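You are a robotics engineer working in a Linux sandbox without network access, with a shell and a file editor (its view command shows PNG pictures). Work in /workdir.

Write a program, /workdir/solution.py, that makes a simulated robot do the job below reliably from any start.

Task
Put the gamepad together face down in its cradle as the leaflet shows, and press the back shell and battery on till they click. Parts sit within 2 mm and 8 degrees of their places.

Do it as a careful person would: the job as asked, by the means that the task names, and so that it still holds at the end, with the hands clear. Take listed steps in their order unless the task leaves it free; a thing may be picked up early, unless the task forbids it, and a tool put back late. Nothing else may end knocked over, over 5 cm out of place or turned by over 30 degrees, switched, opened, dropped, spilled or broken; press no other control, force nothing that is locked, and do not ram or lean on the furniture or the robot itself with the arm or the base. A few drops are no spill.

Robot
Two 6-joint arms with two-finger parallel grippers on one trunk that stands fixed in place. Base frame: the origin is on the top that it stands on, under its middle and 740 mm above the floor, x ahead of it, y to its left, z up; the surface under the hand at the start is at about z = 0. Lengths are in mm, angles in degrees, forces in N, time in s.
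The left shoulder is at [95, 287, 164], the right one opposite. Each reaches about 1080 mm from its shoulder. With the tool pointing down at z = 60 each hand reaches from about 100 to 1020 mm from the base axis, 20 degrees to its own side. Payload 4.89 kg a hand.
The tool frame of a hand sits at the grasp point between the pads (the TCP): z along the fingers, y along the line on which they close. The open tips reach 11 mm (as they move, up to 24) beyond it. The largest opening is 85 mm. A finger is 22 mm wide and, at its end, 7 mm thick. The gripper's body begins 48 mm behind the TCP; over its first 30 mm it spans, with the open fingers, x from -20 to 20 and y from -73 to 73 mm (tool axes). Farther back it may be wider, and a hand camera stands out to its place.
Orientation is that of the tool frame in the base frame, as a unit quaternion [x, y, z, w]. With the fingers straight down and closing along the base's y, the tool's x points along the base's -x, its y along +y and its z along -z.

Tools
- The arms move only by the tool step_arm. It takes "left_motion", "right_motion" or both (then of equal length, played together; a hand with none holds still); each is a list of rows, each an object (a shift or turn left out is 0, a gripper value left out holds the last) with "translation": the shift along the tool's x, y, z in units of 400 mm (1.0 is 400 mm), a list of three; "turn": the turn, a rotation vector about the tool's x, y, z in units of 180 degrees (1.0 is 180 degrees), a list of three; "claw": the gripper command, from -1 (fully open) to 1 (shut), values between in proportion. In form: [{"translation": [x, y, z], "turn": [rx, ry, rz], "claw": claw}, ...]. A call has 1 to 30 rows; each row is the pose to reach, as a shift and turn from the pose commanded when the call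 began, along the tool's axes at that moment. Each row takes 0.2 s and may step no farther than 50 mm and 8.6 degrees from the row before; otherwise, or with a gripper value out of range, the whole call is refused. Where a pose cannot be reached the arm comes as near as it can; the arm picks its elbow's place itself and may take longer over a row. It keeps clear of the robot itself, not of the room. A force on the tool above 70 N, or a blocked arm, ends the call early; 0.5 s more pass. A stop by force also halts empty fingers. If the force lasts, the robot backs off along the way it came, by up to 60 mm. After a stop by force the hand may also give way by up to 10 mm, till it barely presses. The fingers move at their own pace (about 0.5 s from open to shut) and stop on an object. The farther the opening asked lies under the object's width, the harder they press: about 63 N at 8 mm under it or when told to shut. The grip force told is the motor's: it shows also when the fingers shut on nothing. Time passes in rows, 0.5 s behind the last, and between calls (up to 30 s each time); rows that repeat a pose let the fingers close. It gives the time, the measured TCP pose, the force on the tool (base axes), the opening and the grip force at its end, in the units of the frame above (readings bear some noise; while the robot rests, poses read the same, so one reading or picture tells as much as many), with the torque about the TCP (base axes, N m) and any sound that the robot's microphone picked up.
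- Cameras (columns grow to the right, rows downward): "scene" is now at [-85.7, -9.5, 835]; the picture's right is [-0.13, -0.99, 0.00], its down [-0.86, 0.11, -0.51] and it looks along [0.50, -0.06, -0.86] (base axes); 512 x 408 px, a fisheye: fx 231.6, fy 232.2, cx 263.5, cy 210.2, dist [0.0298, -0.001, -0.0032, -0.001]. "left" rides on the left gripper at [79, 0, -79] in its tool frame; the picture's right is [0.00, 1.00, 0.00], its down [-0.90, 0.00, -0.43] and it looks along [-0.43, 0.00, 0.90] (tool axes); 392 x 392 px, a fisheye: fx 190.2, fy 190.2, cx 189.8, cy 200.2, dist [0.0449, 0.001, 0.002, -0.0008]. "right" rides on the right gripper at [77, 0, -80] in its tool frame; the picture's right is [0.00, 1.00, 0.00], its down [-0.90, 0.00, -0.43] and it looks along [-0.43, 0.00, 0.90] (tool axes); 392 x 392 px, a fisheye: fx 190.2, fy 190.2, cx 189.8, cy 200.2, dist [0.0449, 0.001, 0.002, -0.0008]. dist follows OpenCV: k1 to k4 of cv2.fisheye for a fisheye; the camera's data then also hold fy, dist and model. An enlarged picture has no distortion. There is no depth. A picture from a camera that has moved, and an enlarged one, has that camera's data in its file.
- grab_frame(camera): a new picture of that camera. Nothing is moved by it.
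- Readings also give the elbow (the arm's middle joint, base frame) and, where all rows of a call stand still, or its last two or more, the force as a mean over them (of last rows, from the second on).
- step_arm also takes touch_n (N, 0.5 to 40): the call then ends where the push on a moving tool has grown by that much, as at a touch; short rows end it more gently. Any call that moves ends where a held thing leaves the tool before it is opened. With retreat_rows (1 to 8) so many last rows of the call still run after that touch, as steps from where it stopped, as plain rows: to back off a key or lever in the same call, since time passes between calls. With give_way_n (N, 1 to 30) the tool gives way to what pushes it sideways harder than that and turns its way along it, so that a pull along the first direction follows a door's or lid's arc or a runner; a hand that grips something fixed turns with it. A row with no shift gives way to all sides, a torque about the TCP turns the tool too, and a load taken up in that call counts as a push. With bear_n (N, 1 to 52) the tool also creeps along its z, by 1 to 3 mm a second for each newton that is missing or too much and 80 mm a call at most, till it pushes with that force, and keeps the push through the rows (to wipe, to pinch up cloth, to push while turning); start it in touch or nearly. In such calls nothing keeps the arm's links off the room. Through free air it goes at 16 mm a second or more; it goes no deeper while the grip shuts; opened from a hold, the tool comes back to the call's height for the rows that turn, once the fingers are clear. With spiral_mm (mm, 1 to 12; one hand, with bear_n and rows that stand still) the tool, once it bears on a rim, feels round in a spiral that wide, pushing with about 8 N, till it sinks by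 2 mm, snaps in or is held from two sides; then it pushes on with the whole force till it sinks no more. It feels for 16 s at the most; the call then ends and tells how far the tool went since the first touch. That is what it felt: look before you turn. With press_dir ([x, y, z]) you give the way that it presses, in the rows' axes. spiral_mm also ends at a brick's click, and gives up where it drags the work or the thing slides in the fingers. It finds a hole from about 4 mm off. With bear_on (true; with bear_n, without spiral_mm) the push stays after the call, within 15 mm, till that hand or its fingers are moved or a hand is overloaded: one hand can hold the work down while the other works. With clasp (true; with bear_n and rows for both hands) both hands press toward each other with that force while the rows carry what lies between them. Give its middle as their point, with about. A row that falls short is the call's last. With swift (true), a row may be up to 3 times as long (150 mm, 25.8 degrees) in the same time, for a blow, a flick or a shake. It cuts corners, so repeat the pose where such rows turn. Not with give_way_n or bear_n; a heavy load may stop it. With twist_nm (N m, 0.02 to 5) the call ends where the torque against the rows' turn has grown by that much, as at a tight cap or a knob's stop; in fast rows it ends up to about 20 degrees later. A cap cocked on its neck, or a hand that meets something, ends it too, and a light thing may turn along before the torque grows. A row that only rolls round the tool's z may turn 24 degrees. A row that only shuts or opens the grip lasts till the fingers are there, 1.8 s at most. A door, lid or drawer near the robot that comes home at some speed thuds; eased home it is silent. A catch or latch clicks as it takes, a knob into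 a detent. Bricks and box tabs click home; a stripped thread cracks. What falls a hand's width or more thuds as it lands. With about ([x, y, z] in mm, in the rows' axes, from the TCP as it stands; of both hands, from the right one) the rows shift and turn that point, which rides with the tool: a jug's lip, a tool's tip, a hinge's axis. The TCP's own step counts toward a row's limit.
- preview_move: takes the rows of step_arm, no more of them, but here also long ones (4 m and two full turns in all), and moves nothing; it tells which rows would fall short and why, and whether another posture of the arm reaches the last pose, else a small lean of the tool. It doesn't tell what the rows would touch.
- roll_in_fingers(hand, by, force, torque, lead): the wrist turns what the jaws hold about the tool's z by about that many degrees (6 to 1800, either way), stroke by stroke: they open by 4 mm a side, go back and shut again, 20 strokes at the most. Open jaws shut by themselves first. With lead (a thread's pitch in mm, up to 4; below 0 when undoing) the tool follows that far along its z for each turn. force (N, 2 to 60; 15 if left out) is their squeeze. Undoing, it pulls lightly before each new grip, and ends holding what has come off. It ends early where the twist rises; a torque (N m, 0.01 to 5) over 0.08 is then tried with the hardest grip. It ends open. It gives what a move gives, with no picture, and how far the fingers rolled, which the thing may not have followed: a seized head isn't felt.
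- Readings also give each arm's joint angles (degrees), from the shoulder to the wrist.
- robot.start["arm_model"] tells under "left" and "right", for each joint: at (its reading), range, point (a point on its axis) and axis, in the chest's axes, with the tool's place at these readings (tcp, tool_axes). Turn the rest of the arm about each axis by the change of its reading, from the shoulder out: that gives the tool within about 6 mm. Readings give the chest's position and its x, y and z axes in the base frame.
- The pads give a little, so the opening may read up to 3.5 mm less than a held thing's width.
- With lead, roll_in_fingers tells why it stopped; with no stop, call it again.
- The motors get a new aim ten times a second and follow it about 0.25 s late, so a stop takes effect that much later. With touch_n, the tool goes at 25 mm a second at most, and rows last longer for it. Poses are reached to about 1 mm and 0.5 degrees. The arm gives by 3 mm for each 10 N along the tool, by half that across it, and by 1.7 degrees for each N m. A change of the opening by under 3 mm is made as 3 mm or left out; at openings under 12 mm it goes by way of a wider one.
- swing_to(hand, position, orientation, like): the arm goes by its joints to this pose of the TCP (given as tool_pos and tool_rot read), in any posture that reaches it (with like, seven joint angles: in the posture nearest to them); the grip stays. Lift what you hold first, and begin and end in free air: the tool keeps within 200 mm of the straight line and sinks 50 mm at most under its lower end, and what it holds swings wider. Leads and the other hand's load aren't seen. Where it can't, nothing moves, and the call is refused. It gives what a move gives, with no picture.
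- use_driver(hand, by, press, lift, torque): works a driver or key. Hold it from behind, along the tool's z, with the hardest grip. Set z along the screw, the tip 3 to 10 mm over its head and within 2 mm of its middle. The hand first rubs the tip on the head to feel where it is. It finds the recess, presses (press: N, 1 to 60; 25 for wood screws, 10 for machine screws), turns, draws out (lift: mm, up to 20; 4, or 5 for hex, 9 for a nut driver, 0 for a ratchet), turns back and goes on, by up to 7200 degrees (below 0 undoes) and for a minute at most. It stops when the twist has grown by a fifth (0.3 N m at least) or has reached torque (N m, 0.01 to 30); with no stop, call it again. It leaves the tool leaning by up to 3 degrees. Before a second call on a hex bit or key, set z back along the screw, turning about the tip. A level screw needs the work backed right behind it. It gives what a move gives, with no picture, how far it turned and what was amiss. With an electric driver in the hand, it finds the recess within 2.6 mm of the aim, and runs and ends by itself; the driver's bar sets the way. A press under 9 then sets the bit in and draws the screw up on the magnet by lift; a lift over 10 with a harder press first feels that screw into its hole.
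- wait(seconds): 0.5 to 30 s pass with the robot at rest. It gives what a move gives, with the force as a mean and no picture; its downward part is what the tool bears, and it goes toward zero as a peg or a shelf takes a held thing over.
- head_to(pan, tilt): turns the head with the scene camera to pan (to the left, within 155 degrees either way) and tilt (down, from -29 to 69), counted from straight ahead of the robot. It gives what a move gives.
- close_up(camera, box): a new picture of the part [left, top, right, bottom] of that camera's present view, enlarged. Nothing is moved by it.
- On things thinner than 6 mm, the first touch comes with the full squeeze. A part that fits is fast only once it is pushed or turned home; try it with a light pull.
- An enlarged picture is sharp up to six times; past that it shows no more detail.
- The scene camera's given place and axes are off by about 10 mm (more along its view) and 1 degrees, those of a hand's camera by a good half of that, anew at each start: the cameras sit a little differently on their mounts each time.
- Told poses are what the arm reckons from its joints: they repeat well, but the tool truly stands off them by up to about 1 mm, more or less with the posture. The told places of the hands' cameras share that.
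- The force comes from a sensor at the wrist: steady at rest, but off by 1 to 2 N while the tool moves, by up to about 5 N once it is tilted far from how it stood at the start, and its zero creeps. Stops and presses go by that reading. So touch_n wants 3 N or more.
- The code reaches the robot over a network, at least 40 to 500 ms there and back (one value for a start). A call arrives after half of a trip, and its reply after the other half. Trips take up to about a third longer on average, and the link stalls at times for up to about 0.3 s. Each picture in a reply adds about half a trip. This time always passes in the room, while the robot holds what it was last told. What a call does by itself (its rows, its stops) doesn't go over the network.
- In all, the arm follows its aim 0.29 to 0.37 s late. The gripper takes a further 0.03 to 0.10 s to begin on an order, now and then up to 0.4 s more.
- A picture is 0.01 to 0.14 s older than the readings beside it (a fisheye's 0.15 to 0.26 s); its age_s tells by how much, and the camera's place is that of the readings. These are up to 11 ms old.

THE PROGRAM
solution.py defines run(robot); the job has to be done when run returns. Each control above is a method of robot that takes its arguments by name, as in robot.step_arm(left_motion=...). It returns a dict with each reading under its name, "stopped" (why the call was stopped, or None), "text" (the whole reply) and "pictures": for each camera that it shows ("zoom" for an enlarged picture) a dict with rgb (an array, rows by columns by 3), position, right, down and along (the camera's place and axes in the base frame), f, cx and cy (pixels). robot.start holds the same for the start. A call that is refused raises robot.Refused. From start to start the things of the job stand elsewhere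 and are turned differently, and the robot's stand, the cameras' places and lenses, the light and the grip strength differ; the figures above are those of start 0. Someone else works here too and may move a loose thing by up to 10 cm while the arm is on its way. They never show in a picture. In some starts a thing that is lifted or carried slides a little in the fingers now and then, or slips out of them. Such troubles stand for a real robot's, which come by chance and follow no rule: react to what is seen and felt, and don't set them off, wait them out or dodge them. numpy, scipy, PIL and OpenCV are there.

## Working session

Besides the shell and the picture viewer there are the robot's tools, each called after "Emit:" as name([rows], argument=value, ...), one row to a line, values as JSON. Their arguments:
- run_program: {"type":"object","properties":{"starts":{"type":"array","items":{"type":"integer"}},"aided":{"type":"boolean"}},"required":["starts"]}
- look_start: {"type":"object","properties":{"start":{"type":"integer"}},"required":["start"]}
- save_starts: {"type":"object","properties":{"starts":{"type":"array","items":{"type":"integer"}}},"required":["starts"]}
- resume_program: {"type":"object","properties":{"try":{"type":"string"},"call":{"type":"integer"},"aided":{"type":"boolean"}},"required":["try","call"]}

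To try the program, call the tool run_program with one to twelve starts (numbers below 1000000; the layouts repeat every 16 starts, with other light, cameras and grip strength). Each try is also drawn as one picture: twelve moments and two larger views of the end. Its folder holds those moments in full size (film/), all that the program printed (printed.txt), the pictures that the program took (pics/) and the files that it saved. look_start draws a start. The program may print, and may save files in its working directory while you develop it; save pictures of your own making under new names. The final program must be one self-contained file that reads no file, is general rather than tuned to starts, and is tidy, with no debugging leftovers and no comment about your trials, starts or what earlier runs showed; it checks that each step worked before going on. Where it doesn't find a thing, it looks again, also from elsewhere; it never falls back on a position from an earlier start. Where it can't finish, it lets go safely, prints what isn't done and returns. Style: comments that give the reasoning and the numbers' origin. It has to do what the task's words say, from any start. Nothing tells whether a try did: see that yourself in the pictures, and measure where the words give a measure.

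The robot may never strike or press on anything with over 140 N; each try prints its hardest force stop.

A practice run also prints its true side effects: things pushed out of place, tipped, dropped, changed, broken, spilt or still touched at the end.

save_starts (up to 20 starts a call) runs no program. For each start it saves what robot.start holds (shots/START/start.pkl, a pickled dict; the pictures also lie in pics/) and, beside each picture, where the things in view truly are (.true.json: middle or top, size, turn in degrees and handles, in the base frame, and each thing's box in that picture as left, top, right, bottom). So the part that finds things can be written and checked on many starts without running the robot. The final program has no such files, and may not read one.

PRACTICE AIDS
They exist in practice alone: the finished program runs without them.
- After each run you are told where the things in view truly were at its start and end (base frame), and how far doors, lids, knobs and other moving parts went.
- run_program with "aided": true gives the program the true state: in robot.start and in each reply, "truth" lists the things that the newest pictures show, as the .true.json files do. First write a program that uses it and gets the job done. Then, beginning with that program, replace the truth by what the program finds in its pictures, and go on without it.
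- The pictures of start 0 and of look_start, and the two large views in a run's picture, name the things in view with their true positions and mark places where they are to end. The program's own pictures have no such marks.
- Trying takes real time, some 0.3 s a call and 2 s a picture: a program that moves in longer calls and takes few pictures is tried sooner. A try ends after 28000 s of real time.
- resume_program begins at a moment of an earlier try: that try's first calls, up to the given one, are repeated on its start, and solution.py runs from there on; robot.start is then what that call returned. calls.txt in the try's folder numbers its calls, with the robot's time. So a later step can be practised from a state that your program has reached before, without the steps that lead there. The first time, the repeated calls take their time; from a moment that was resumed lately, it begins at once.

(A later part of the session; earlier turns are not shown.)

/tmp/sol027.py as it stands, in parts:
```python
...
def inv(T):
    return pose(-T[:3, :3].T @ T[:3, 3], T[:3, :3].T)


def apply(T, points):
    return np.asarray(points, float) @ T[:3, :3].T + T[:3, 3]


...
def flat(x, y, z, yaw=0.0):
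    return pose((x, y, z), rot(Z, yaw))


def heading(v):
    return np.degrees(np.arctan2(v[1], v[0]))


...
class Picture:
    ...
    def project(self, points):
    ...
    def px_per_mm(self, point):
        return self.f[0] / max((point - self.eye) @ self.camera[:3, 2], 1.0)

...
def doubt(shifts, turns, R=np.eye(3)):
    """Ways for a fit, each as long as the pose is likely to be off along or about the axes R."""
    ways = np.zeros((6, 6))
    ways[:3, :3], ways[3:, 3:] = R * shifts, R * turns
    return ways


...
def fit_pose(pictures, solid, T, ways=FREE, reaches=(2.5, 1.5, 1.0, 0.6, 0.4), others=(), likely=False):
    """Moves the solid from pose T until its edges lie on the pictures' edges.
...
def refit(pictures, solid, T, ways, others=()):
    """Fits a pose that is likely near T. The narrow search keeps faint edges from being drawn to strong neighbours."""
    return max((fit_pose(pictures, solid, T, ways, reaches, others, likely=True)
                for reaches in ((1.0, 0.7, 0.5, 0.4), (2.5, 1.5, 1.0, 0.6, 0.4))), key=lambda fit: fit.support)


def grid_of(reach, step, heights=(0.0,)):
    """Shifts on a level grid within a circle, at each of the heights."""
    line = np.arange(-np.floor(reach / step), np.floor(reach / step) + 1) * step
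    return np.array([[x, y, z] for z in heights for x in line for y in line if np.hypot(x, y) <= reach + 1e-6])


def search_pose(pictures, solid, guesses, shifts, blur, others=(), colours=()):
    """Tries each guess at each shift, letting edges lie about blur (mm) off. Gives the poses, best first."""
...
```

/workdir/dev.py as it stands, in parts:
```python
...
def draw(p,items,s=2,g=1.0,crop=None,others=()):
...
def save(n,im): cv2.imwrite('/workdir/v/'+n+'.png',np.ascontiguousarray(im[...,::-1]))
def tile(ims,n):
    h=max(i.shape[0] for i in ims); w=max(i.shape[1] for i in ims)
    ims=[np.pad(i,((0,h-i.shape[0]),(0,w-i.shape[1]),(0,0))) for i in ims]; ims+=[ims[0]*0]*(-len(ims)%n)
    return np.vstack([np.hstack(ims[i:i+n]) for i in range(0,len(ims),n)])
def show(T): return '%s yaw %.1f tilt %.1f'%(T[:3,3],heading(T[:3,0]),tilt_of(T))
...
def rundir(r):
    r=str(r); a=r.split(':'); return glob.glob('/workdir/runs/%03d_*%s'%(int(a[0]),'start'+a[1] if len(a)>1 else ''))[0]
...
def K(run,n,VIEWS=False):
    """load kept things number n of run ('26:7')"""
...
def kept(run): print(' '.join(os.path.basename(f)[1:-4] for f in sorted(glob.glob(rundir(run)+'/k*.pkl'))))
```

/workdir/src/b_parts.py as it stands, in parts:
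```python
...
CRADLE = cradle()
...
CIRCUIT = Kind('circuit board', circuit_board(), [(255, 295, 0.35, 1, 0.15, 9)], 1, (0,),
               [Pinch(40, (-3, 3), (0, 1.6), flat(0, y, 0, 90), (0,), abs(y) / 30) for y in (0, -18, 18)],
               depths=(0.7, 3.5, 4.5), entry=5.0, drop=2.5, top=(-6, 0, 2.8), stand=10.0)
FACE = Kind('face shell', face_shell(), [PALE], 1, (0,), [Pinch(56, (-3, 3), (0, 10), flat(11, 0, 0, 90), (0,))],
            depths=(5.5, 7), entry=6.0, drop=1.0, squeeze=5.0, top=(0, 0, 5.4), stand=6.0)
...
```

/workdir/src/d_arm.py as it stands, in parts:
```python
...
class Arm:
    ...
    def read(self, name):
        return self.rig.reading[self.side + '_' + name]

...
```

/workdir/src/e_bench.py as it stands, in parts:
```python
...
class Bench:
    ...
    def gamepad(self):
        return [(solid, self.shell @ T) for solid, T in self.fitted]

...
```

View /workdir/v/a.png

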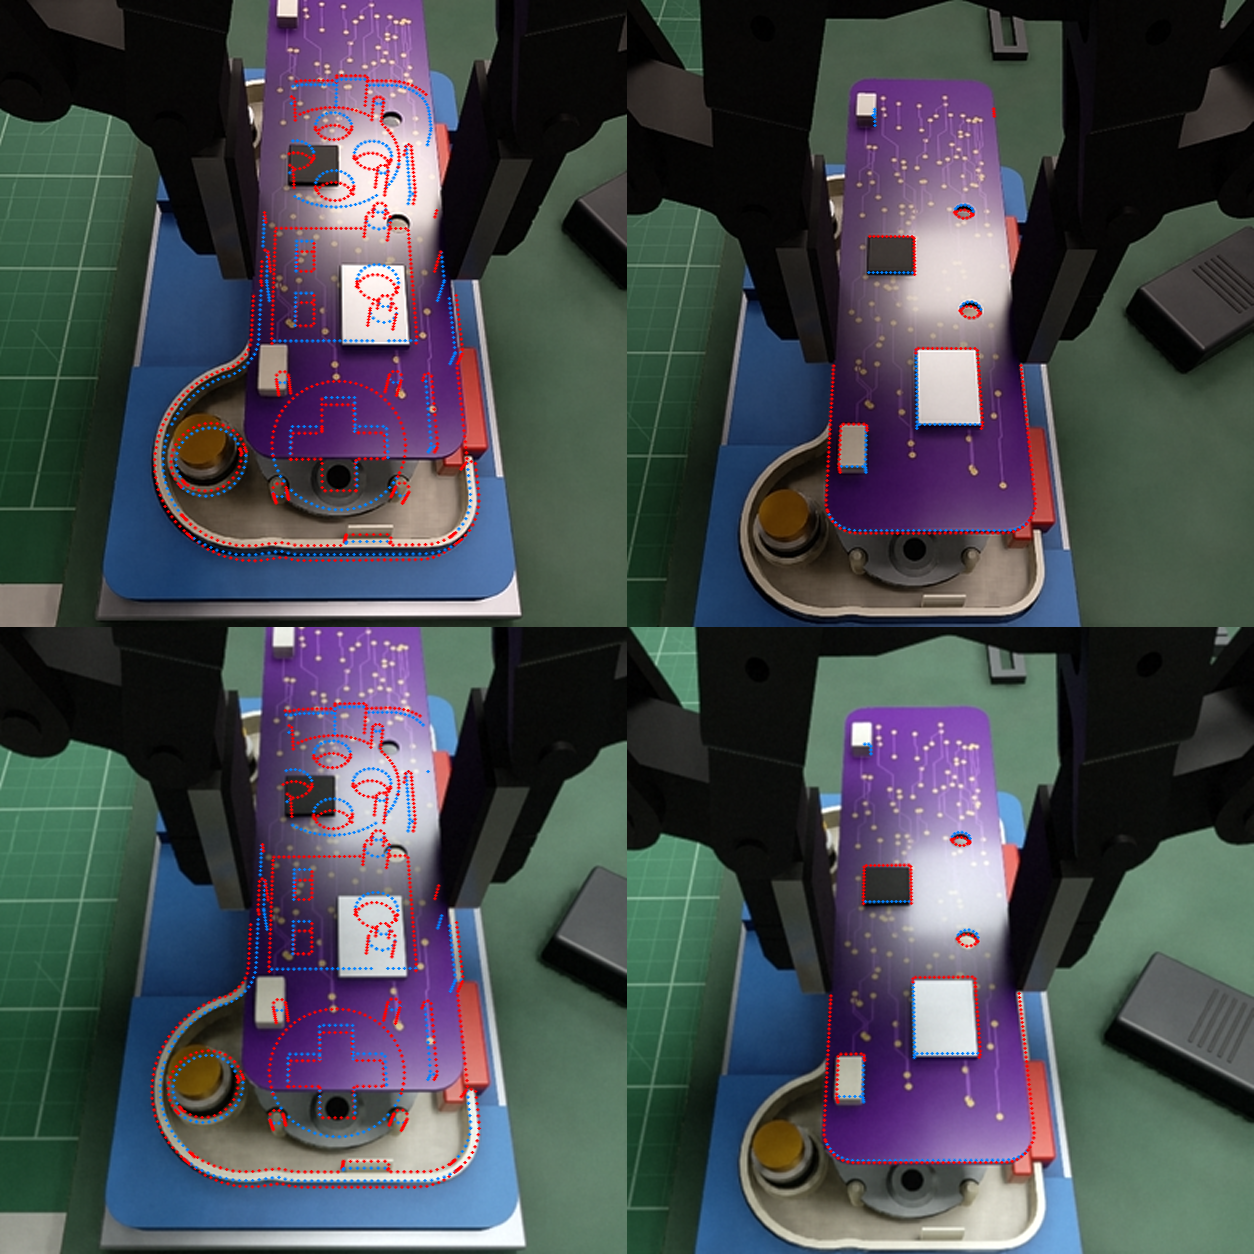

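```bash
cd /workdir && python3 -c "exec(open('dev.py').read()); kept('27:9')" | tr ' ' '\n' | tail -12 | tr '\n' ' '; cat > t30.py <<'E'
exec(open('dev.py').read())
import sys
ims=[]
for run,n in eval(sys.argv[1]):
    f,pics,seat,tool=K(run,n)
    b=f.bench
    part=tool@f.held.T
    others=[t for t in b.gamepad() if t[0] is not FACE.solid]+[(CIRCUIT.solid,part),(CRADLE,b.cradle)]
    print(show(b.shell),show(b.cradle),show(tool))
    fit=refit(pics,FACE.solid,b.shell,doubt(1.0,(.3,.3,.5)),others)
    print('  ->',show(fit.T),fit.support,fit.share)
    ims.append(draw(pics[0],[(FACE.solid,b.shell)],s=1.6,others=others))
    ims.append(draw(pics[0],[(FACE.solid,fit.T)],s=1.6,others=others))
save('a',tile(ims,2))
E

```

```text
090_examine 091_examine 092_choose 093_again 094_both 095_seat 096_seat 097_seat 098_examine 099_choose 100_again 101_both 
```

```bash
cd /workdir && python3 -c "exec(open('dev.py').read()); kept('27:9')" | tr ' ' '\n' | tail -24 | tr '\n' ' '; grep -n "=====\|examine" runs/027_start9/log.txt | tail -12 | cut -c1-150
```

```text
078_seat 079_examine 080_choose 081_again 082_both 083_seat 084_examine 085_choose 086_again 087_both 088_seat 089_examine 090_examine 091_examine 092_choose 093_again 094_both 095_seat 096_seat 097_seat 098_examine 099_choose 100_again 101_both 181:[1347] ===== contact pad t 866.3
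182:[1359] examine contact pad [ 228. -209.   19.] -> [228.31, -209.55, 19.19] y89.9 t0.1 support 0.69 inside 0.89 score 1.05
194:[1419] ===== contact pad t 912.4
195:[1426] examine contact pad [ 228. -143.   19.] -> [227.64, -144.95, 18.88] y-0.1 t0.2 support 0.70 inside 0.91 score 1.04
207:[1469] ===== circuit board t 950.8
208:[1486] examine circuit board [ 301. -189.   20.] -> [299.79, -209.75, 20.1] y-0.0 t0.7 support 0.54 inside 0.85 score 0.88
220:[1523] ===== back shell t 1005.1
221:[1536] examine back shell [ 394. -210.   19.] -> [395.06, -210.15, 8.82] y-0.2 t0.3 support 0.62 inside 0.88 score 0.96
237:[1653] examine back shell [256. -10.  42.] -> [255.6, -9.2, 32.51] y-0.1 t0.1 support 0.60 inside 0.94 score 0.97
244:[1743] examine back shell [256.  -9.  42.] -> [255.53, -9.13, 32.32] y-0.1 t0.2 support 0.60 inside 0.95 score 0.96
251:[1840] examine back shell [256.  -9.  41.] -> [255.91, -8.88, 32.25] y-0.1 t0.1 support 0.60 inside 0.94 score 0.97
266:[1984] examine back shell [256.  -9.  41.] -> [254.83, -9.14, 30.45] y-1.2 t2.1 support 0.43 inside 0.93 score 0.77
```

```bash
cd /workdir && python3 t30.py "[('27:9',87),('32:9',78)]"
```

```text
[255.27 -10.59  22.52] yaw 0.0 tilt 0.1 [254.85  -9.81   9.3 ] yaw -0.1 tilt 0.0 [266.1 -10.2  93.3] yaw 89.8 tilt 179.7
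  -> [255.47 -10.34  22.71] yaw 0.2 tilt 0.1 0.22831142198637966 0.27042699670303394
[255.65  -9.68  21.57] yaw 0.2 tilt 0.1 [254.78  -9.83   9.5 ] yaw -0.1 tilt 0.0 [263.3 -27.5  92.5] yaw -89.9 tilt 179.7
  -> [254.96 -10.14  20.77] yaw 0.4 tilt 0.1 0.37529042804004303 0.45423053289306337
```

View /workdir/v/a.png

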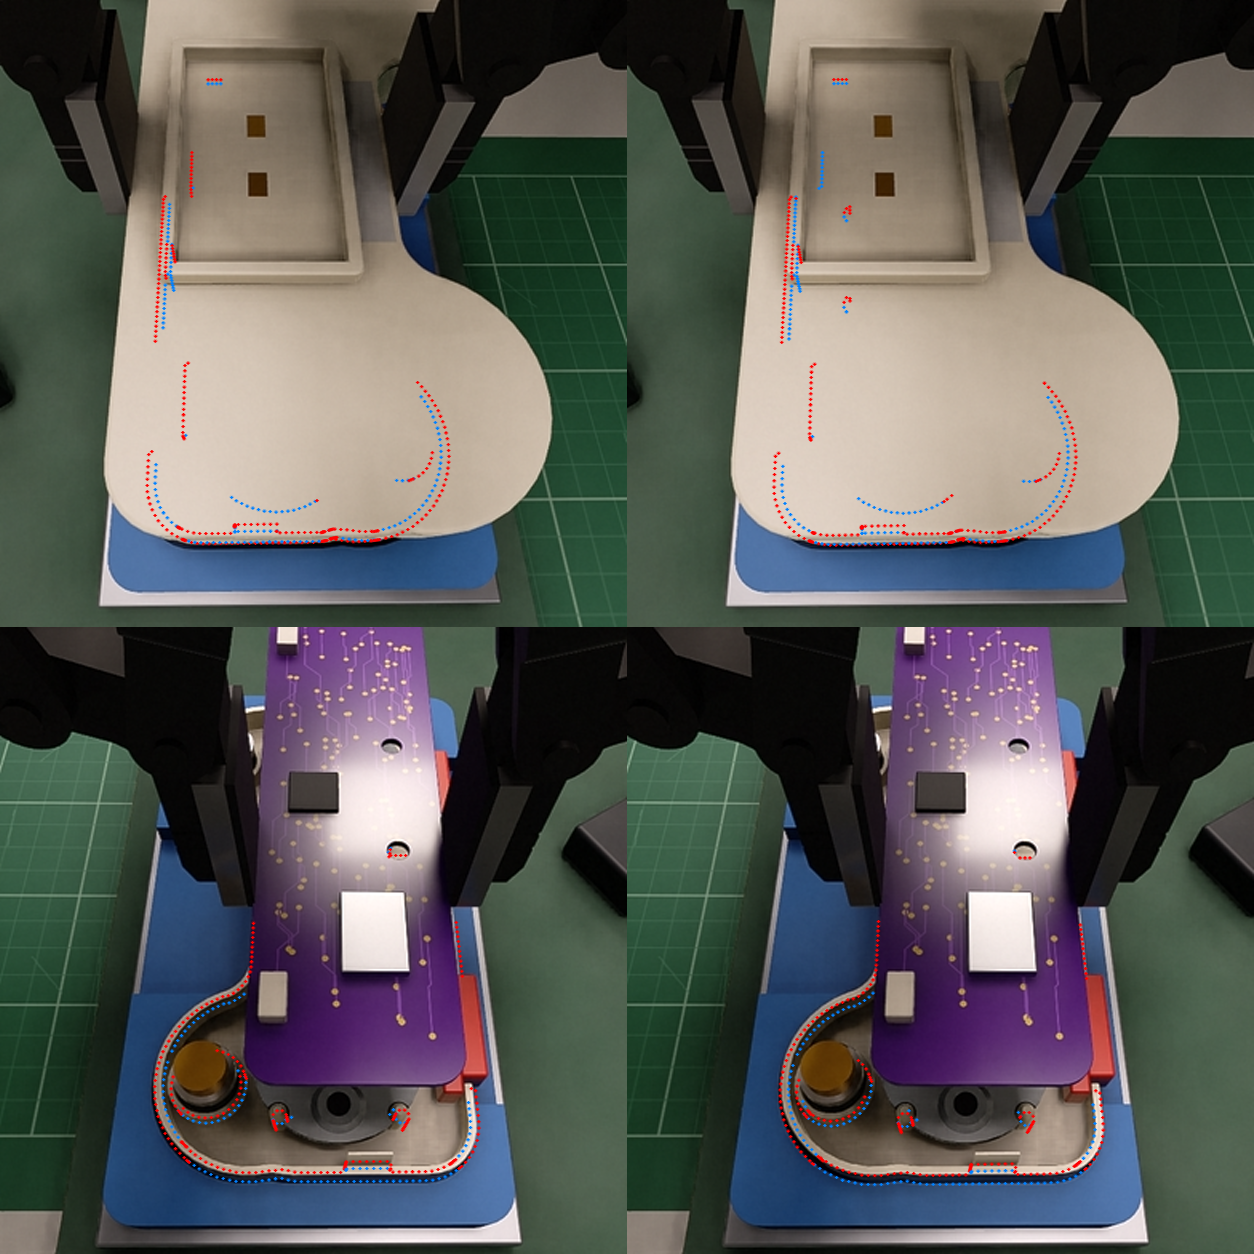

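```bash
cd /workdir && cat > t31.py <<'E'
exec(open('dev.py').read())
import sys
ims=[]
for run,n in eval(sys.argv[1]):
    f,pics,seat,tool=K(run,n)
    b=f.bench
    part=tool@f.held.T
    others=[t for t in b.gamepad() if t[0] is not FACE.solid]+[(f.held.kind.solid,part),(CRADLE,b.cradle)]
    print(run,n,f.held.kind.name,show(b.shell),'|',show(b.cradle),'|',show(tool))
    fit=refit(pics,FACE.solid,b.shell,doubt(1.0,(.3,.3,.5)),others)
    print('  ->',show(fit.T),'%.2f %.2f'%(fit.support,fit.share))
    r=search_pose(pics,FACE.solid,[b.shell],grid_of(3,.5,(-2,-1,0,1,2)),0.7,others)[0]
    fit2=refit(pics,FACE.solid,r.T,doubt(1.0,(.3,.3,.5)),others)
    print('  search->',show(fit2.T),'%.2f %.2f'%(fit2.support,fit2.share))
    oc=[t for t in b.gamepad()]+[(f.held.kind.solid,part)]
    fit3=refit(pics,CRADLE,b.cradle,doubt(1.0,(.3,.3,.5)),oc)
    print('  cradle->',show(fit3.T),'%.2f %.2f'%(fit3.support,fit3.share))
    ims.append(draw(pics[0],[(FACE.solid,fit2.T)],s=1.6,others=others))
save('a',tile(ims,2))
E
python3 t31.py "[('27:9',82),('32:9',78),('32:1',95),('32:9',72)]"
```

```text
27:9 82 circuit board [254.49 -10.8   22.18] yaw -0.0 tilt 0.1 | [254.85  -9.81   9.3 ] yaw -0.1 tilt 0.0 | [262.3 -28.9  92.9] yaw 90.0 tilt 179.8
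  -> [254.9  -10.89  22.5 ] yaw 0.0 tilt 0.1 0.64 0.75
  search-> [254.9  -10.89  22.51] yaw 0.0 tilt 0.1 0.64 0.76
  cradle-> [254.78 -10.24   9.27] yaw -0.1 tilt 0.1 0.61 0.75
32:9 78 circuit board [255.65  -9.68  21.57] yaw 0.2 tilt 0.1 | [254.78  -9.83   9.5 ] yaw -0.1 tilt 0.0 | [263.3 -27.5  92.5] yaw -89.9 tilt 179.7
  -> [254.96 -10.14  20.77] yaw 0.4 tilt 0.1 0.38 0.45
  search-> [255.32  -8.32  21.92] yaw 0.2 tilt 0.2 0.50 0.64
  cradle-> [254.81  -9.58   9.19] yaw -0.2 tilt 0.1 0.59 0.70
32:1 95 circuit board [ 255.72 -110.05   22.41] yaw -0.2 tilt 0.2 | [ 254.71 -109.45    9.5 ] yaw -0.1 tilt 0.0 | [ 264.1 -127.9   92.7] yaw -90.0 tilt 179.7
  -> [ 255.97 -110.1    21.65] yaw -0.3 tilt 0.3 0.44 0.57
  search-> [ 255.91 -110.07   21.32] yaw -0.3 tilt 0.3 0.44 0.57
  cradle-> [ 255.24 -109.39    9.08] yaw -0.3 tilt 0.2 0.68 0.87
32:9 72 contact pad [255.71  -9.17  22.23] yaw 0.2 tilt 0.2 | [254.78  -9.83   9.5 ] yaw -0.1 tilt 0.0 | [257.9 -57.2  78.1] yaw 0.2 tilt 179.7
  -> [255.08  -9.35  22.4 ] yaw 0.2 tilt 0.1 0.44 0.60
  search-> [255.03  -9.38  22.36] yaw 0.2 tilt 0.1 0.42 0.58
  cradle-> [254.42  -9.43   9.33] yaw -0.0 tilt 0.0 0.54 0.75
```

View /workdir/v/a.png

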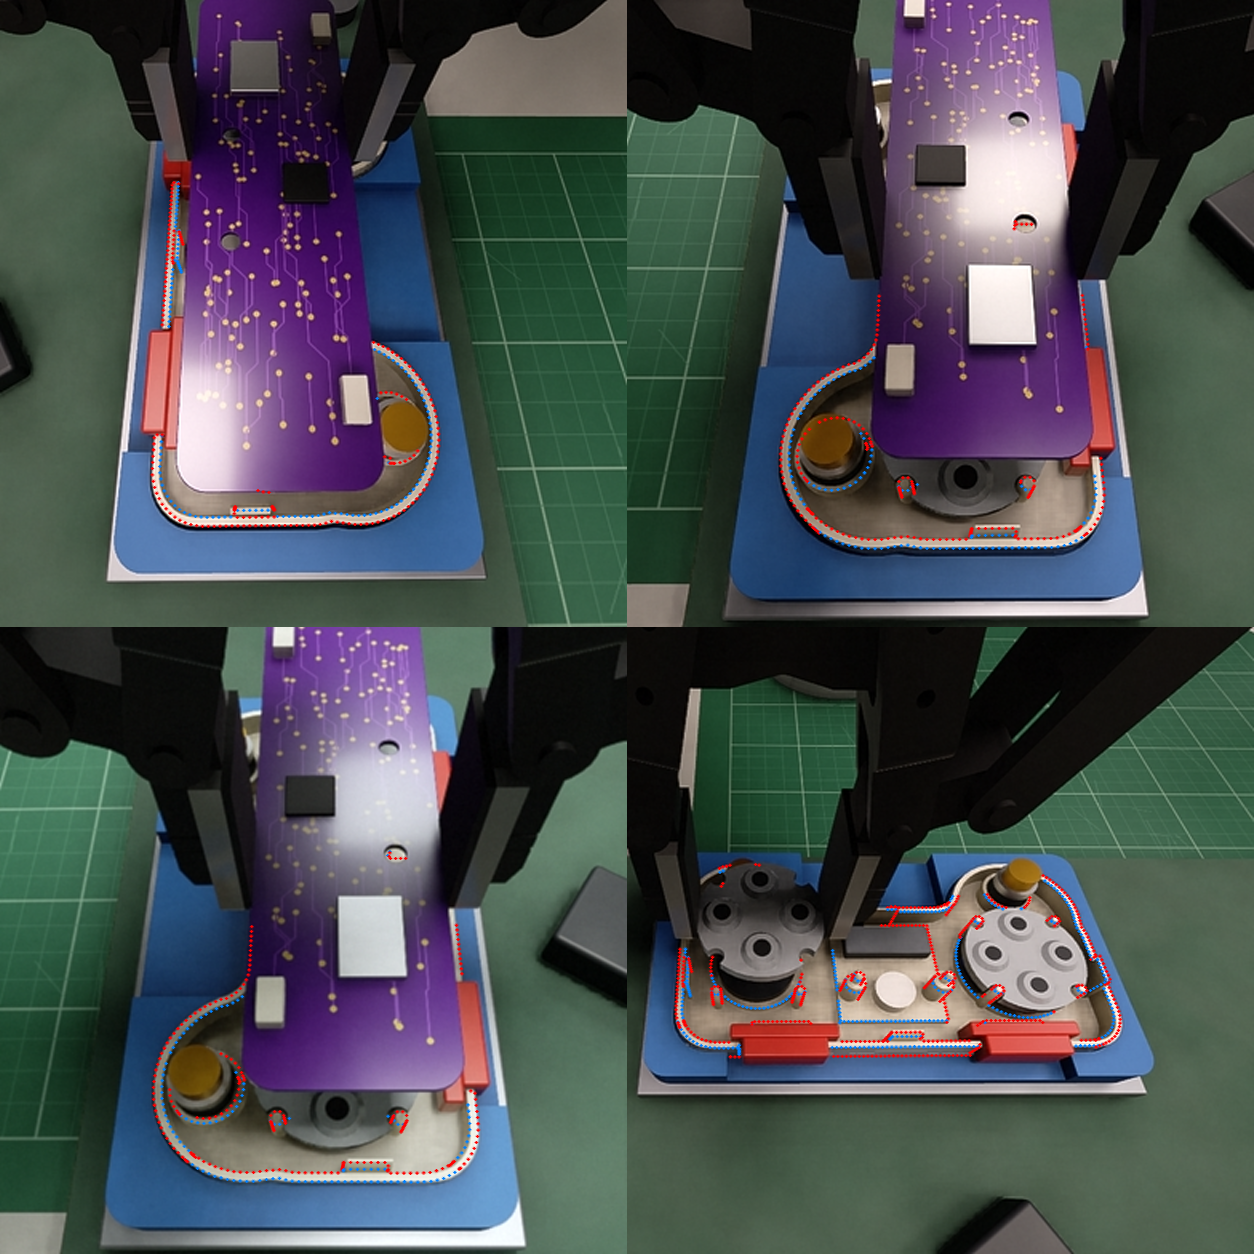

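```bash
cd /workdir && cat > t32.py <<'E'
exec(open('dev.py').read())
import sys
for run in sys.argv[1:]:
    d=rundir(run); rel=flat(0,0,13)
    for fn in sorted(glob.glob(d+'/k*_both.pkl')+glob.glob(d+'/k*_seat.pkl')+glob.glob(d+'/k*_strays.pkl')):
        n=int(os.path.basename(fn)[1:4]); t=K(run,n); f,pics=t[0],t[1]; b=f.bench
        if 'both' in fn: hid=[(f.held.kind.solid,t[3]@f.held.T)]; name=f.held.kind.name
        elif 'seat' in fn: hid=[(t[2].solid,b.shell@t[3])]; name='seat'
        else: hid=[]; name='strays'
        if not b.fitted: continue
        t0=time.time()
        c=refit(pics,CRADLE,b.cradle,doubt(0.7,0.25),b.gamepad()+hid)
        others=[x for x in b.gamepad() if x[0] is not FACE.solid]+hid+[(CRADLE,c.T)]
        s=fit_pose(pics,FACE.solid,c.T@rel,doubt((0.4,0.4,0.15),(0.05,0.05,0.3)),(1.0,0.7,0.5,0.4),others,True)
        old=refit(pics,FACE.solid,b.shell,doubt(1.0,(.3,.3,.5)),others)
        r=inv(c.T)@s.T
        print('%3d %-14s yaw%5.0f cradle'%(n,name,heading(pics[0].tool[:3,0])),(c.T-b.cradle)[:3,3],'%.2f'%c.support,'rel',r[:3,3],'%.2f'%heading(r[:3,0]),'%.2f'%s.support,'old-new',(old.T-s.T)[:3,3],'%.2f'%old.support)
        rel=flat(*r[:2,3],13,heading(r[:3,0]))
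E
python3 t32.py 32:9 | tail -28
```

```text
 26 seat           yaw -165 cradle [ 0.54  0.19 -0.07] 0.49 rel [ 0.28  0.38 12.93] 0.15 0.54 old-new [ 0.08 -0.05 -0.15] 0.54
 30 pink button    yaw  -90 cradle [-0.06 -0.13 -0.36] 0.60 rel [ 0.34  0.53 13.09] 0.16 0.48 old-new [-0.01  0.07  0.24] 0.50
 31 seat           yaw  -90 cradle [ 0.01  0.08 -0.25] 0.54 rel [ 0.38  0.52 13.08] 0.23 0.48 old-new [-0.02  0.04  0.26] 0.50
 35 menu strip     yaw    0 cradle [-0.09 -0.3   0.07] 0.68 rel [ 0.46  0.34 12.92] 0.20 0.50 old-new [-0.08 -0.02 -0.14] 0.50
 36 seat           yaw    0 cradle [-0.33 -0.32  0.17] 0.65 rel [ 0.47  0.38 12.95] 0.23 0.48 old-new [-0.11 -0.02 -0.13] 0.49
 41 cross key      yaw  -88 cradle [0.08 0.23 0.15] 0.54 rel [ 0.36  0.24 12.98] 0.22 0.40 old-new [-0.01  0.02 -0.01] 0.40
 42 seat           yaw  -88 cradle [-0.03  0.15 -0.09] 0.59 rel [ 0.44  0.44 12.99] 0.21 0.38 old-new [ 0.02  0.01 -0.11] 0.38
 46 motor          yaw  -60 cradle [-0.2  -0.12  0.03] 0.65 rel [ 0.54  0.52 13.02] 0.23 0.46 old-new [0.   0.05 0.03] 0.46
 47 seat           yaw  -60 cradle [-0.27 -0.17  0.18] 0.63 rel [ 0.56  0.51 13.01] 0.23 0.48 old-new [0.   0.02 0.02] 0.48
 51 motor          yaw -120 cradle [ 0.74  0.21 -0.31] 0.39 rel [ 0.15  0.34 13.03] 0.06 0.48 old-new [-0.26 -0.21  0.49] 0.49
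 52 seat           yaw -120 cradle [ 0.67  0.07 -0.39] 0.42 rel [ 0.24  0.54 13.04] 0.17 0.48 old-new [-0.2  -0.24  0.4 ] 0.49
 56 shoulder key   yaw -180 cradle [ 0.57  0.13 -0.09] 0.58 rel [ 0.23  0.38 12.95] 0.23 0.47 old-new [ 0.03 -0.06 -0.1 ] 0.47
 57 seat           yaw -180 cradle [0.54 0.08 0.26] 0.60 rel [ 0.17  0.36 12.93] 0.26 0.48 old-new [ 0.04 -0.06 -0.14] 0.49
 61 shoulder key   yaw -180 cradle [ 0.56 -0.24  0.25] 0.57 rel [ 0.32  0.5  12.95] 0.20 0.46 old-new [ 0.05  0.06 -0.13] 0.47
 62 seat           yaw -180 cradle [ 0.52 -0.08  0.15] 0.58 rel [ 0.33  0.6  12.93] 0.22 0.47 old-new [ 0.03  0.07 -0.13] 0.48
 63 strays         yaw -180 cradle [0.53 0.   0.03] 0.37 rel [ 0.27  0.51 12.95] 0.24 0.48 old-new [ 0.11 -0.   -0.23] 0.49
 67 contact pad    yaw  180 cradle [ 0.41 -0.46  0.02] 0.50 rel [ 0.3   0.72 12.96] 0.29 0.51 old-new [ 0.09 -0.02 -0.13] 0.52
 68 seat           yaw  180 cradle [ 0.55  0.01 -0.15] 0.50 rel [ 0.3   0.69 12.97] 0.25 0.52 old-new [ 0.07 -0.05 -0.09] 0.53
 72 contact pad    yaw    0 cradle [-0.35  0.4  -0.16] 0.54 rel [ 0.58  0.18 13.01] 0.22 0.42 old-new [ 0.07 -0.09  0.06] 0.44
 73 seat           yaw    0 cradle [-0.19  0.17 -0.19] 0.53 rel [ 0.55  0.15 13.06] 0.16 0.50 old-new [ 0.03 -0.01  0.07] 0.50
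 74 strays         yaw    0 cradle [ 0.33 -0.37 -0.11] 0.47 rel [ 0.25  0.48 12.94] 0.23 0.50 old-new [ 0.29  0.04 -0.75] 0.52
 78 circuit board  yaw  -90 cradle [ 0.03  0.24 -0.28] 0.59 rel [ 0.48  0.46 13.05] 0.25 0.49 old-new [-0.33 -1.02 -1.49] 0.38
 79 seat           yaw  -89 cradle [0.36 0.18 0.15] 0.50 rel [-0.23  0.5  13.04] 0.31 0.42 old-new [-0.07  0.63 -2.71] 0.38
 80 seat           yaw  -90 cradle [ 0.2   0.2  -0.34] 0.52 rel [-0.3   0.66 13.05] 0.25 0.48 old-new [ 0.56  1.34 -3.13] 0.21
 81 seat           yaw  -90 cradle [ 0.26  0.55 -0.68] 0.53 rel [-0.27  0.33 13.11] 0.19 0.41 old-new [ 0.75  2.32 -4.78] 0.16
 85 circuit board  yaw  -90 cradle [0.66 0.52 0.54] 0.55 rel [-0.31 -0.11 13.  ] 0.45 0.40 old-new [-1.11  1.44 -7.94] 0.06
 89 circuit board  yaw  -90 cradle [ 0.1   0.4  -0.08] 0.47 rel [ 0.03  0.38 13.03] 0.48 0.52 old-new [ 1.6   3.85 -4.67] 0.05
 93 circuit board  yaw  -90 cradle [0.47 0.4  0.24] 0.45 rel [ 0.07  0.38 13.  ] 0.49 0.48 old-new [ 0.35  2.27 -6.97] 0.05
```

```bash
cd /workdir && ls runs/032_start1 | grep -v pkl; cat runs/032_start1/printed.txt | tail
```

```text
calls.txt
film
film.png
log.txt
pics
printed.txt
solution.py
menu strip: no way for the right arm
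contact pad: stopped in row 6 (right hand): the held thing left the tool; the commanded pose is now the measured one
circuit board: the gamepad does not show in the cradle
circuit board: the gamepad does not show in the cradle
Stopped: stopped in row 6 (right hand): the held thing left the tool; the commanded pose is now the measured one. Not done: circuit board, back shell, battery.
```

```bash
cd /workdir && awk '/===== pink/{p=1} p' runs/032_start0/log.txt | cut -c1-180 | grep -v "^.\{7\}  share\|begin\|examine\|again" | head -90
```

```text
[ 346] ===== pink button t 311.5
[ 365] chose cost 4.6 w 14 lean 0/0 yaw 30/90 refused 0 [ 0.   0.  27.3]
[ 370] down [-0.08 -0.03 -0.07] 0.17 [-0.2 -0.5  0. ] None
[ 371] closed 14.1 18.1 [-0.2  0.  -0.1]
[ 377] held [-0.1   0.31  0.01] [ 0.  -0.4  0. ] support 0.57 share 0.83
[ 377] gamepad [-0.33  0.01  0.76] [-0.05 -0.15  0.21] support 0.43 share 0.61
[ 381] lower to 4.4: [0.54 0.22 4.63] [0.  0.4 0. ] None
[ 384] gamepad [-0.06  0.27 -0.39] [-0.09 -0.22  0.23] support 0.43 share 0.62
[ 384] CHECK pink button [ 0.13  0.04 -0.7 ] [0.7 0.4 0.2] support 0.61 share 0.94 raised 0.51
[ 384] ===== menu strip t 352.6
[ 419] chose cost 4.1 w 32 lean 0/0 yaw 151/0 refused 0 [ 2.5  0.  25.7]
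[ 424] down [ 0.13 -0.23  0.23] 0.26 [ 0.2 -0.2  0.1] None
[ 427] closed 31.9 16.4 [-0.4  0.3  0.5]
[ 437] held [0.38 0.15 0.13] [ 0.  -1.7 -0.1] support 0.64 share 0.84
[ 437] gamepad [ 0.38 -0.39 -0.27] [-0.08 -0.17  0.1 ] support 0.49 share 0.66
[ 443] lower to 3.1: [-0.43  0.13  7.3 ] [ 0.8  0.  -0.1] stopped in row 7 (right hand): the force on the tool changed
[ 454] lower to 3.1: [-0.43  0.13  7.3 ] [-0.1  0.4  0.9] stopped in row 6 (right hand): the force on the tool changed
[ 483] gamepad [ 1.24 -0.89 -0.15] [-0.09 -0.18 -0.07] support 0.46 share 0.64
[ 483] CHECK menu strip [0.11 0.13 0.63] [-0.5 -0.   0.4] support 0.63 share 0.88 raised 0.61
[ 483] ===== cross key t 409.2
[ 515] chose cost 5.0 w 29 lean 0/0 yaw 149/-90 refused 1 [ 0.  -0.  23.2]
[ 524] down [ 0.15  0.49 -0.32] 0.33 [-0.4  0.1  0.4] None
[ 525] closed 28.8 17.0 [-0.4  0.  -0.2]
[ 528] held [-0.48  0.52 -0.03] [-0.1 -0.2 -0.2] support 0.49 share 0.84
[ 528] arms 0.0 [(0.0, 6.2), (-1.5, 5.4), (-3.0, 4.0), (1.5, 3.6), (16.5, 2.6), (6.0, 2.4), (-34.5, 2.2), (18.0, 2.2)]
[ 538] held [-0.37 -0.48 -0.04] [-0.  -0.2  0.1] support 0.52 share 0.81
[ 538] gamepad [ 0.   -0.39  0.43] [-0.08 -0.21  0.  ] support 0.44 share 0.62
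[ 544] lower to 4.9: [0.36 0.34 7.24] [-0.2 -0.3  0.1] stopped in row 8 (right hand): the force on the tool changed
[ 555] lower to 4.9: [0.46 0.44 7.24] [ 0.  -0.1  0.3] stopped in row 4 (right hand): the force on the tool changed
[ 585] gamepad [-0.25  0.43 -0.08] [-0.   -0.19  0.04] support 0.39 share 0.57
[ 585] CHECK cross key [-0.06 -0.03 -0.7 ] [-0.5  0.2 -0.1] support 0.62 share 0.91 raised 0.64
[ 585] ===== motor t 479.3
[ 637] chose cost 2.1 w 15 lean 0/0 yaw 150/-180 refused 0 [ 0.   0.  23.8]
[ 642] down [ 0.36 -0.26 -0.28] 0.18 [-0.1 -0.2  0. ] None
[ 643] closed 14.7 17.7 [-0.3 -0.2  0.4]
[ 649] held [-0.26  0.26  0.  ] [-0.   0.3 -0. ] support 0.58 share 0.89
[ 649] gamepad [-0.37  0.42  0.48] [ 0.01 -0.06 -0.03] support 0.39 share 0.55
[ 660] lower to -1.0: [ 0.42 -0.22 -0.92] [-0.2 -0.1  0.8] None
[ 672] gamepad [ 0.05  0.   -0.19] [ 0.03  0.01 -0.06] support 0.40 share 0.55
[ 673] CHECK motor [-0.01 -0.36 -0.62] [ 0.  -0.3  0.2] support 0.54 share 0.84 raised 0.40
[ 673] ===== motor t 541.0
[ 693] chose cost 2.0 w 15 lean 0/0 yaw 120/60 refused 0 [ 0.   0.  23.8]
[ 698] down [ 0.04 -0.35  0.12] 0.26 [-0.4 -0.3  0.2] None
[ 701] closed 14.7 17.8 [-0.3 -0.2  0.1]
[ 708] held [0.21 0.25 0.03] [-0.1 -0.2 -0. ] support 0.65 share 0.90
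[ 708] gamepad [ 0.01 -0.21 -0.47] [-0.09  0.02 -0.07] support 0.45 share 0.61
[ 719] lower to -1.0: [-0.25 -0.26 -0.41] [-0.6  0.3  0.3] None
[ 731] gamepad [-0.03  0.11  0.13] [-0.19  0.03 -0.12] support 0.44 share 0.60
[ 731] CHECK motor [-0.    0.13 -0.85] [ 0.6 -0.6  0.1] support 0.63 share 0.88 raised 0.59
[ 731] ===== shoulder key t 578.6
[ 744] chose cost 4.1 w 36 lean 0/0 yaw 172/-0 refused 0 [-0.7 -0.  24.2]
[ 749] down [ 0.2  -0.4   0.03] 0.37 [-0.3  0.3  0.3] None
[ 753] closed 36.1 18.0 [-0.6 -0.4  0. ]
[ 764] held [ 0.32 -0.14  0.14] [ 0.3  1.  -0.3] support 0.64 share 0.84
[ 764] gamepad [0.55 0.23 0.17] [-0.19 -0.06 -0.08] support 0.42 share 0.56
[ 769] lower to 2.8: [0.14 0.28 2.88] [ 0.  -0.1  0.2] None
[ 772] gamepad [ 0.19  0.2  -0.08] [-0.2  -0.11 -0.05] support 0.42 share 0.56
[ 773] CHECK shoulder key [-0.11  0.43 -0.88] [-0.2  1.9 -0.1] support 0.58 share 0.85 raised 0.54
[ 773] ===== shoulder key t 618.5
[ 787] chose cost 10.1 w 28 lean 40/40 yaw 94/0 refused 0 [ 1.6 -0.  28.3]
[ 793] down [ 0.04 -0.05 -0.4 ] 0.23 [ 0.1 -0.3  1.3] None
[ 794] closed 27.9 17.0 [ 0.3 -0.6  1.6]
[ 811] lower to 0.0: [0.2  0.   0.02] [ 0.5 -0.1 -0.4] None
[ 831] chose cost 3.8 w 36 lean 0/0 yaw 1/-0 refused 0 [-0.7  0.  24.2]
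[ 837] down [ 0.08 -0.07 -0.17] 0.19 [-0.6  0.2  0.1] None
[ 840] closed 36.1 17.7 [-0.4  0.   0.4]
[ 849] held [0.18 0.05 0.16] [ 0.  -0.3 -0. ] support 0.62 share 0.77
[ 850] gamepad [-0.21 -0.25  0.19] [-0.19 -0.14 -0.14] support 0.41 share 0.54
[ 856] lower to 2.3: [-0.35  0.02  4.72] [-0.2  0.2 -0.1] stopped in row 9 (right hand): the force on the tool changed
[ 869] lower to 2.3: [-0.15  0.12  4.72] [-0.1  0.4  0.3] stopped in row 5 (right hand): the force on the tool changed
[1084] spiral [-0.85  1.42  1.32] [ 0.5 -3.7  6.1] None
[1112] gamepad [-0.8   0.57 -0.33] [-0.2  -0.16  0.24] support 0.40 share 0.54
[1113] CHECK shoulder key [-0.25  0.22 -0.6 ] [-0.1  1.8 -0.5] support 0.53 share 0.78 raised 0.54
[1115] gamepad [-0.04 -0.11 -0.35] [-0.18 -0.11  0.32] support 0.44 share 0.64
[1116] CHECK green button [ 0.2  -0.14 -0.6 ] [-0.1  0.8 -0.6] support 0.58 share 0.81 raised 0.58
[1116] CHECK white button [ 0.02 -0.03  0.  ] [-0.  -0.1  0.4] support 0.50 share 0.82 raised 0.51
[1116] CHECK orange button [ 0.06 -0.07 -0.85] [-1.1 -0.2 -0.3] support 0.56 share 0.79 raised 0.50
[1116] CHECK blue button [-0.03  0.25 -1.18] [-0.3  0.2  0.1] support 0.68 share 0.93 raised 0.69
[1116] CHECK pink button [ 0.65 -1.56  7.63] [-19.3 -23.3  -0. ] support 0.37 share 0.53 raised 0.37
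[1116] CHECK menu strip [-0.04 -0.04 -0.35] [ 0.3 -0.7 -0. ] support 0.66 share 0.85 raised 0.65
[1117] CHECK cross key [ 0.05  0.03 -0.5 ] [ 0.4  0.6 -0.1] support 0.70 share 0.88 raised 0.69
[1117] CHECK motor [-0.35  0.32 -1.12] [-0.3 -0.1  0.5] support 0.55 share 0.73 raised 0.50
[1117] CHECK motor [0.35 0.51 0.44] [ 3.8 -3.   0.2] support 0.47 share 0.60 raised 0.50
[1117] CHECK shoulder key [-0.1   0.35 -0.  ] [ 0.1 -0.2  0.7] support 0.48 share 0.66 raised 0.53
[1118] CHECK shoulder key [ 0.13  0.16 -0.09] [-0.3 -0.4 -0.3] support 0.53 share 0.73 raised 0.53
[1118] STRAYS ['pink button']
[1121] gamepad [-0.04 -0.03  0.36] [-0.14 -0.02  0.34] support 0.39 share 0.60
[1121] CHECK pink button [0.09 0.47 0.69] [-0.   0.2 -0.3] support 0.23 share 0.41 raised 0.23
[1121] STRAYS ['pink button']
[1121] ===== pink button t 721.4
```

```bash
cd /workdir && cat > t33.py <<'E'
exec(open('dev.py').read())
import sys
run=sys.argv[1]; d=rundir(run); ims=[]
pt=eval(sys.argv[2]); lo,hi=int(sys.argv[3]),int(sys.argv[4]); half=float(sys.argv[5]) if len(sys.argv)>5 else 22
for fn in sorted(glob.glob(d+'/k*_both.pkl')+glob.glob(d+'/k*_seat.pkl')+glob.glob(d+'/k*_strays.pkl')):
    n=int(os.path.basename(fn)[1:4])
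    if not lo<=n<=hi: continue
    t=K(run,n); f,pics=t[0],t[1]; b=f.bench
    p=pics[0]; w=apply(b.shell,pt); c=p.project(w); r=half*p.px_per_mm(w)
    M=np.array([[-110/r,0,110+c[0]*110/r],[0,-110/r,110+c[1]*110/r]])
    im=cv2.warpAffine(p.rgb,M,(220,220),flags=cv2.INTER_CUBIC).copy()
    cv2.putText(im,os.path.basename(fn)[1:-4],(2,14),0,.5,(255,255,0),1); ims.append(im)
save('a',tile(ims,6))
E
python3 t33.py 32:0 "(-6.5,48,10)" 30 72
```

```text
(no output)
```

View /workdir/v/a.png

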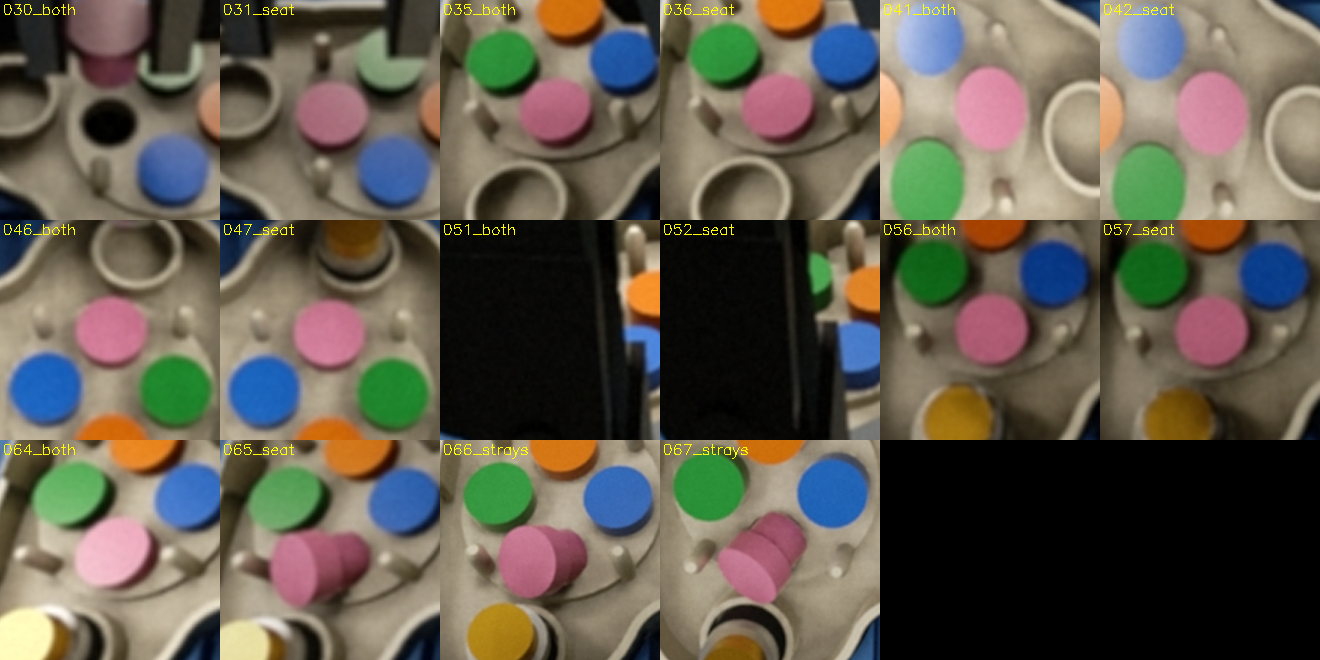

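```bash
cd /workdir && cat > stats.py <<'E'
import sys,glob,re
for r in sys.argv[1:]:
  for d in sorted(glob.glob('runs/%03d_*'%int(r))):
    kind=None; L=open(d+'/log.txt').read().split('\n')
    for i,l in enumerate(L):
        if '=====' in l: kind=l.split('===== ')[1].split(' t ')[0]
        if '] spiral' in l or ('] lower' in l and 'stopped' in l and float(re.findall(r'\[([^\]]*)\]',l)[1].split()[2])>float(l.split('lower to ')[1].split(':')[0])+2.2):
            print(d[5:],kind[:9],re.sub(r'stopped in row \d+ \(right hand\): ','',l[7:])[:75])
E
python3 stats.py 32 27 | grep -v circuit
```

```text
032_start0 menu stri lower to 3.1: [-0.43  0.13  7.3 ] [ 0.8  0.  -0.1] the force on the tool ch
032_start0 menu stri lower to 3.1: [-0.43  0.13  7.3 ] [-0.1  0.4  0.9] the force on the tool ch
032_start0 menu stri spiral [ 1.77 -0.07  0.4 ] [-0.5 -0.3  0.1] it sank and bears again, or is 
032_start0 cross key lower to 4.9: [0.36 0.34 7.24] [-0.2 -0.3  0.1] the force on the tool chang
032_start0 cross key lower to 4.9: [0.46 0.44 7.24] [ 0.  -0.1  0.3] the force on the tool chang
032_start0 cross key spiral [0.16 0.34 1.64] [-0.4 -0.6  0.6] it sank and bears again, or is hel
032_start0 shoulder  lower to 2.3: [-0.35  0.02  4.72] [-0.2  0.2 -0.1] the force on the tool ch
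032_start0 shoulder  lower to 2.3: [-0.15  0.12  4.72] [-0.1  0.4  0.3] the force on the tool ch
032_start0 shoulder  spiral [-0.85  1.42  1.32] [ 0.5 -3.7  6.1] None
032_start1 menu stri lower to 3.1: [ 0.12 -0.09  6.96] [0.3 0.2 0.2] the force on the tool chang
032_start1 menu stri lower to 3.1: [ 0.22 -0.09  6.96] [0.3 0.2 0.5] the force on the tool chang
032_start1 menu stri spiral [ 0.02  0.81 -0.04] [-0.3 -0.1  1.5] it sank and bears again, or is 
032_start1 cross key lower to 5.0: [-0.04  0.04  7.55] [0.1 0.3 0.2] the force on the tool chang
032_start1 cross key lower to 5.0: [-0.04  0.14  7.55] [ 0.3 -0.1  0.2] the force on the tool ch
032_start1 cross key spiral [-1.04 -0.76  3.35] [0.4 0.  2.1] it sank and bears again, or is hel
032_start1 shoulder  lower to 1.9: [-0.36  0.2   5.51] [0.1 0.  0.8] the force on the tool chang
032_start1 shoulder  lower to 1.9: [-0.36  0.2   5.31] [ 0.3 -0.2 -0.2] the force on the tool ch
032_start1 shoulder  spiral [-0.06  1.9   1.61] [ 0.4 -1.   1.5] it sank and bears again, or is 
032_start1 shoulder  spiral [ 0.63 -2.27  2.81] [-2.   4.2  2.1] None
032_start2 menu stri lower to 2.9: [-0.05  0.02  7.05] [-0.5 -0.2  0.5] the force on the tool ch
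032_start2 cross key lower to 0.0: [0.2  0.2  2.89] [ 0.  -0.7  0.3] the force on the tool chang
032_start2 cross key spiral [-0.31 -0.64  1.71] [-0.5  0.1  0.7] it sank and bears again, or is 
032_start7 cross key lower to 0.0: [-0.1  -0.1   2.78] [-0.2  0.5  0.9] the force on the tool ch
032_start7 shoulder  lower to 0.0: [-0.4  -0.1   2.93] [-0.6 -0.3  1.5] the force on the tool ch
032_start7 shoulder  lower to 2.6: [0.4  0.15 8.48] [0.1 0.5 0.6] the force on the tool changed
032_start7 shoulder  spiral [ 0.4  -0.15  2.28] [ 0.2 -0.8  0.3] it sank and bears again, or is 
032_start8 menu stri lower to 3.5: [0.26 0.08 7.65] [0.3 0.7 0.5] the force on the tool changed
032_start8 menu stri spiral [ 0.16 -1.22  0.45] [-0.3  0.   0.5] it sank and bears again, or is 
032_start8 cross key lower to 0.0: [0.4  0.1  2.93] [-0.1  0.1  0.8] the force on the tool chang
032_start8 shoulder  lower to 2.5: [0.22 0.   7.36] [0.  0.  0.5] the force on the tool changed
032_start8 shoulder  spiral [-0.08 -0.2   1.76] [-0.3  0.2  0.6] it sank and bears again, or is 
032_start9 white but lower to 1.3: [0.49 0.14 6.71] [ 0.   0.2 -0.1] the force on the tool chang
027_start0 menu stri lower to 2.4: [-0.01 -0.36  7.07] [-0.2 -0.2 -0.2] the force on the tool ch
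027_start0 menu stri lower to 2.4: [-0.01 -0.36  7.07] [0.3 0.1 0.7] the force on the tool chang
027_start0 menu stri spiral [ 0.39 -0.36  0.07] [0.  0.1 0.6] it sank and bears again, or is hel
027_start0 cross key lower to -3.0: [ 0.1   0.1  -0.09] [ 0.  -0.5  0. ] the force on the tool c
027_start0 shoulder  lower to -3.0: [ 0.6 -0.1  0.9] [-0.3  0.6  0.6] the force on the tool chan
027_start10 cross key lower to -3.0: [0.   0.2  0.11] [-0.4  0.2  0.4] the force on the tool chan
027_start10 cross key lower to -3.0: [0.  0.3 0.2] [-0.1  0.3  0.4] the force on the tool change
027_start10 cross key spiral [-0.07 -0.39  2.42] [ 1.2 -0.9  1.1] it sank and bears again, or is 
027_start10 shoulder  lower to 2.7: [ 0.52 -0.08  8.87] [0.1 0.1 0.7] the force on the tool chang
027_start10 shoulder  spiral [0.02 1.32 1.77] [ 1.2 -0.8  0.6] it sank and bears again, or is hel
027_start10 shoulder  lower to 2.9: [ 0.18 -0.03  6.71] [0.6 0.2 0.5] the force on the tool chang
027_start10 shoulder  lower to 2.9: [0.28 0.07 6.71] [-0.1 -0.2  0.6] the force on the tool chang
027_start10 shoulder  spiral [-1.12  0.67  1.81] [ 0.7 -0.4  0.8] it sank and bears again, or is 
027_start10 back shel lower to -1.0: [0.1  0.19 1.49] [ 0.7 -0.2  1.3] the force on the tool chan
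027_start13 cross key spiral [-0.47 -0.75  1.15] [0.4 0.1 0.5] it sank and bears again, or is hel
027_start13 shoulder  lower to 2.9: [ 0.45 -0.07  7.09] [ 0.2 -0.2  0.8] the force on the tool ch
027_start13 shoulder  lower to 2.9: [ 0.55 -0.07  7.09] [0.  0.5 0.1] the force on the tool chang
027_start13 shoulder  spiral [-0.65  0.93  1.59] [ 0.  -0.8  1. ] it sank and bears again, or is 
027_start8 cross key lower to -3.0: [0.2  0.8  9.81] [-0.2  0.1 -1.8] the force on the tool chan
027_start8 cross key spiral [-1.12 -0.28  4.73] [1.6 0.4 0.3] it sank and bears again, or is hel
027_start9 menu stri lower to 1.4: [0.02 0.26 7.18] [-0.2 -0.1  0.6] the force on the tool chang
027_start9 menu stri lower to 1.4: [0.02 0.26 7.18] [0.3 0.1 0.9] the force on the tool changed
027_start9 menu stri spiral [-1.28  0.16  0.68] [ 0.7 -0.5  0.8] it sank and bears again, or is 
027_start9 cross key spiral [-0.52 -0.62  2.45] [-0.6 -0.8  3.3] it sank and bears again, or is 
027_start9 shoulder  lower to 2.9: [-0.4   0.43  5.3 ] [0.  0.4 0.3] the force on the tool chang
027_start9 shoulder  spiral [-0.4   1.23  2.4 ] [ 3.4 -1.9  2.4] None
```

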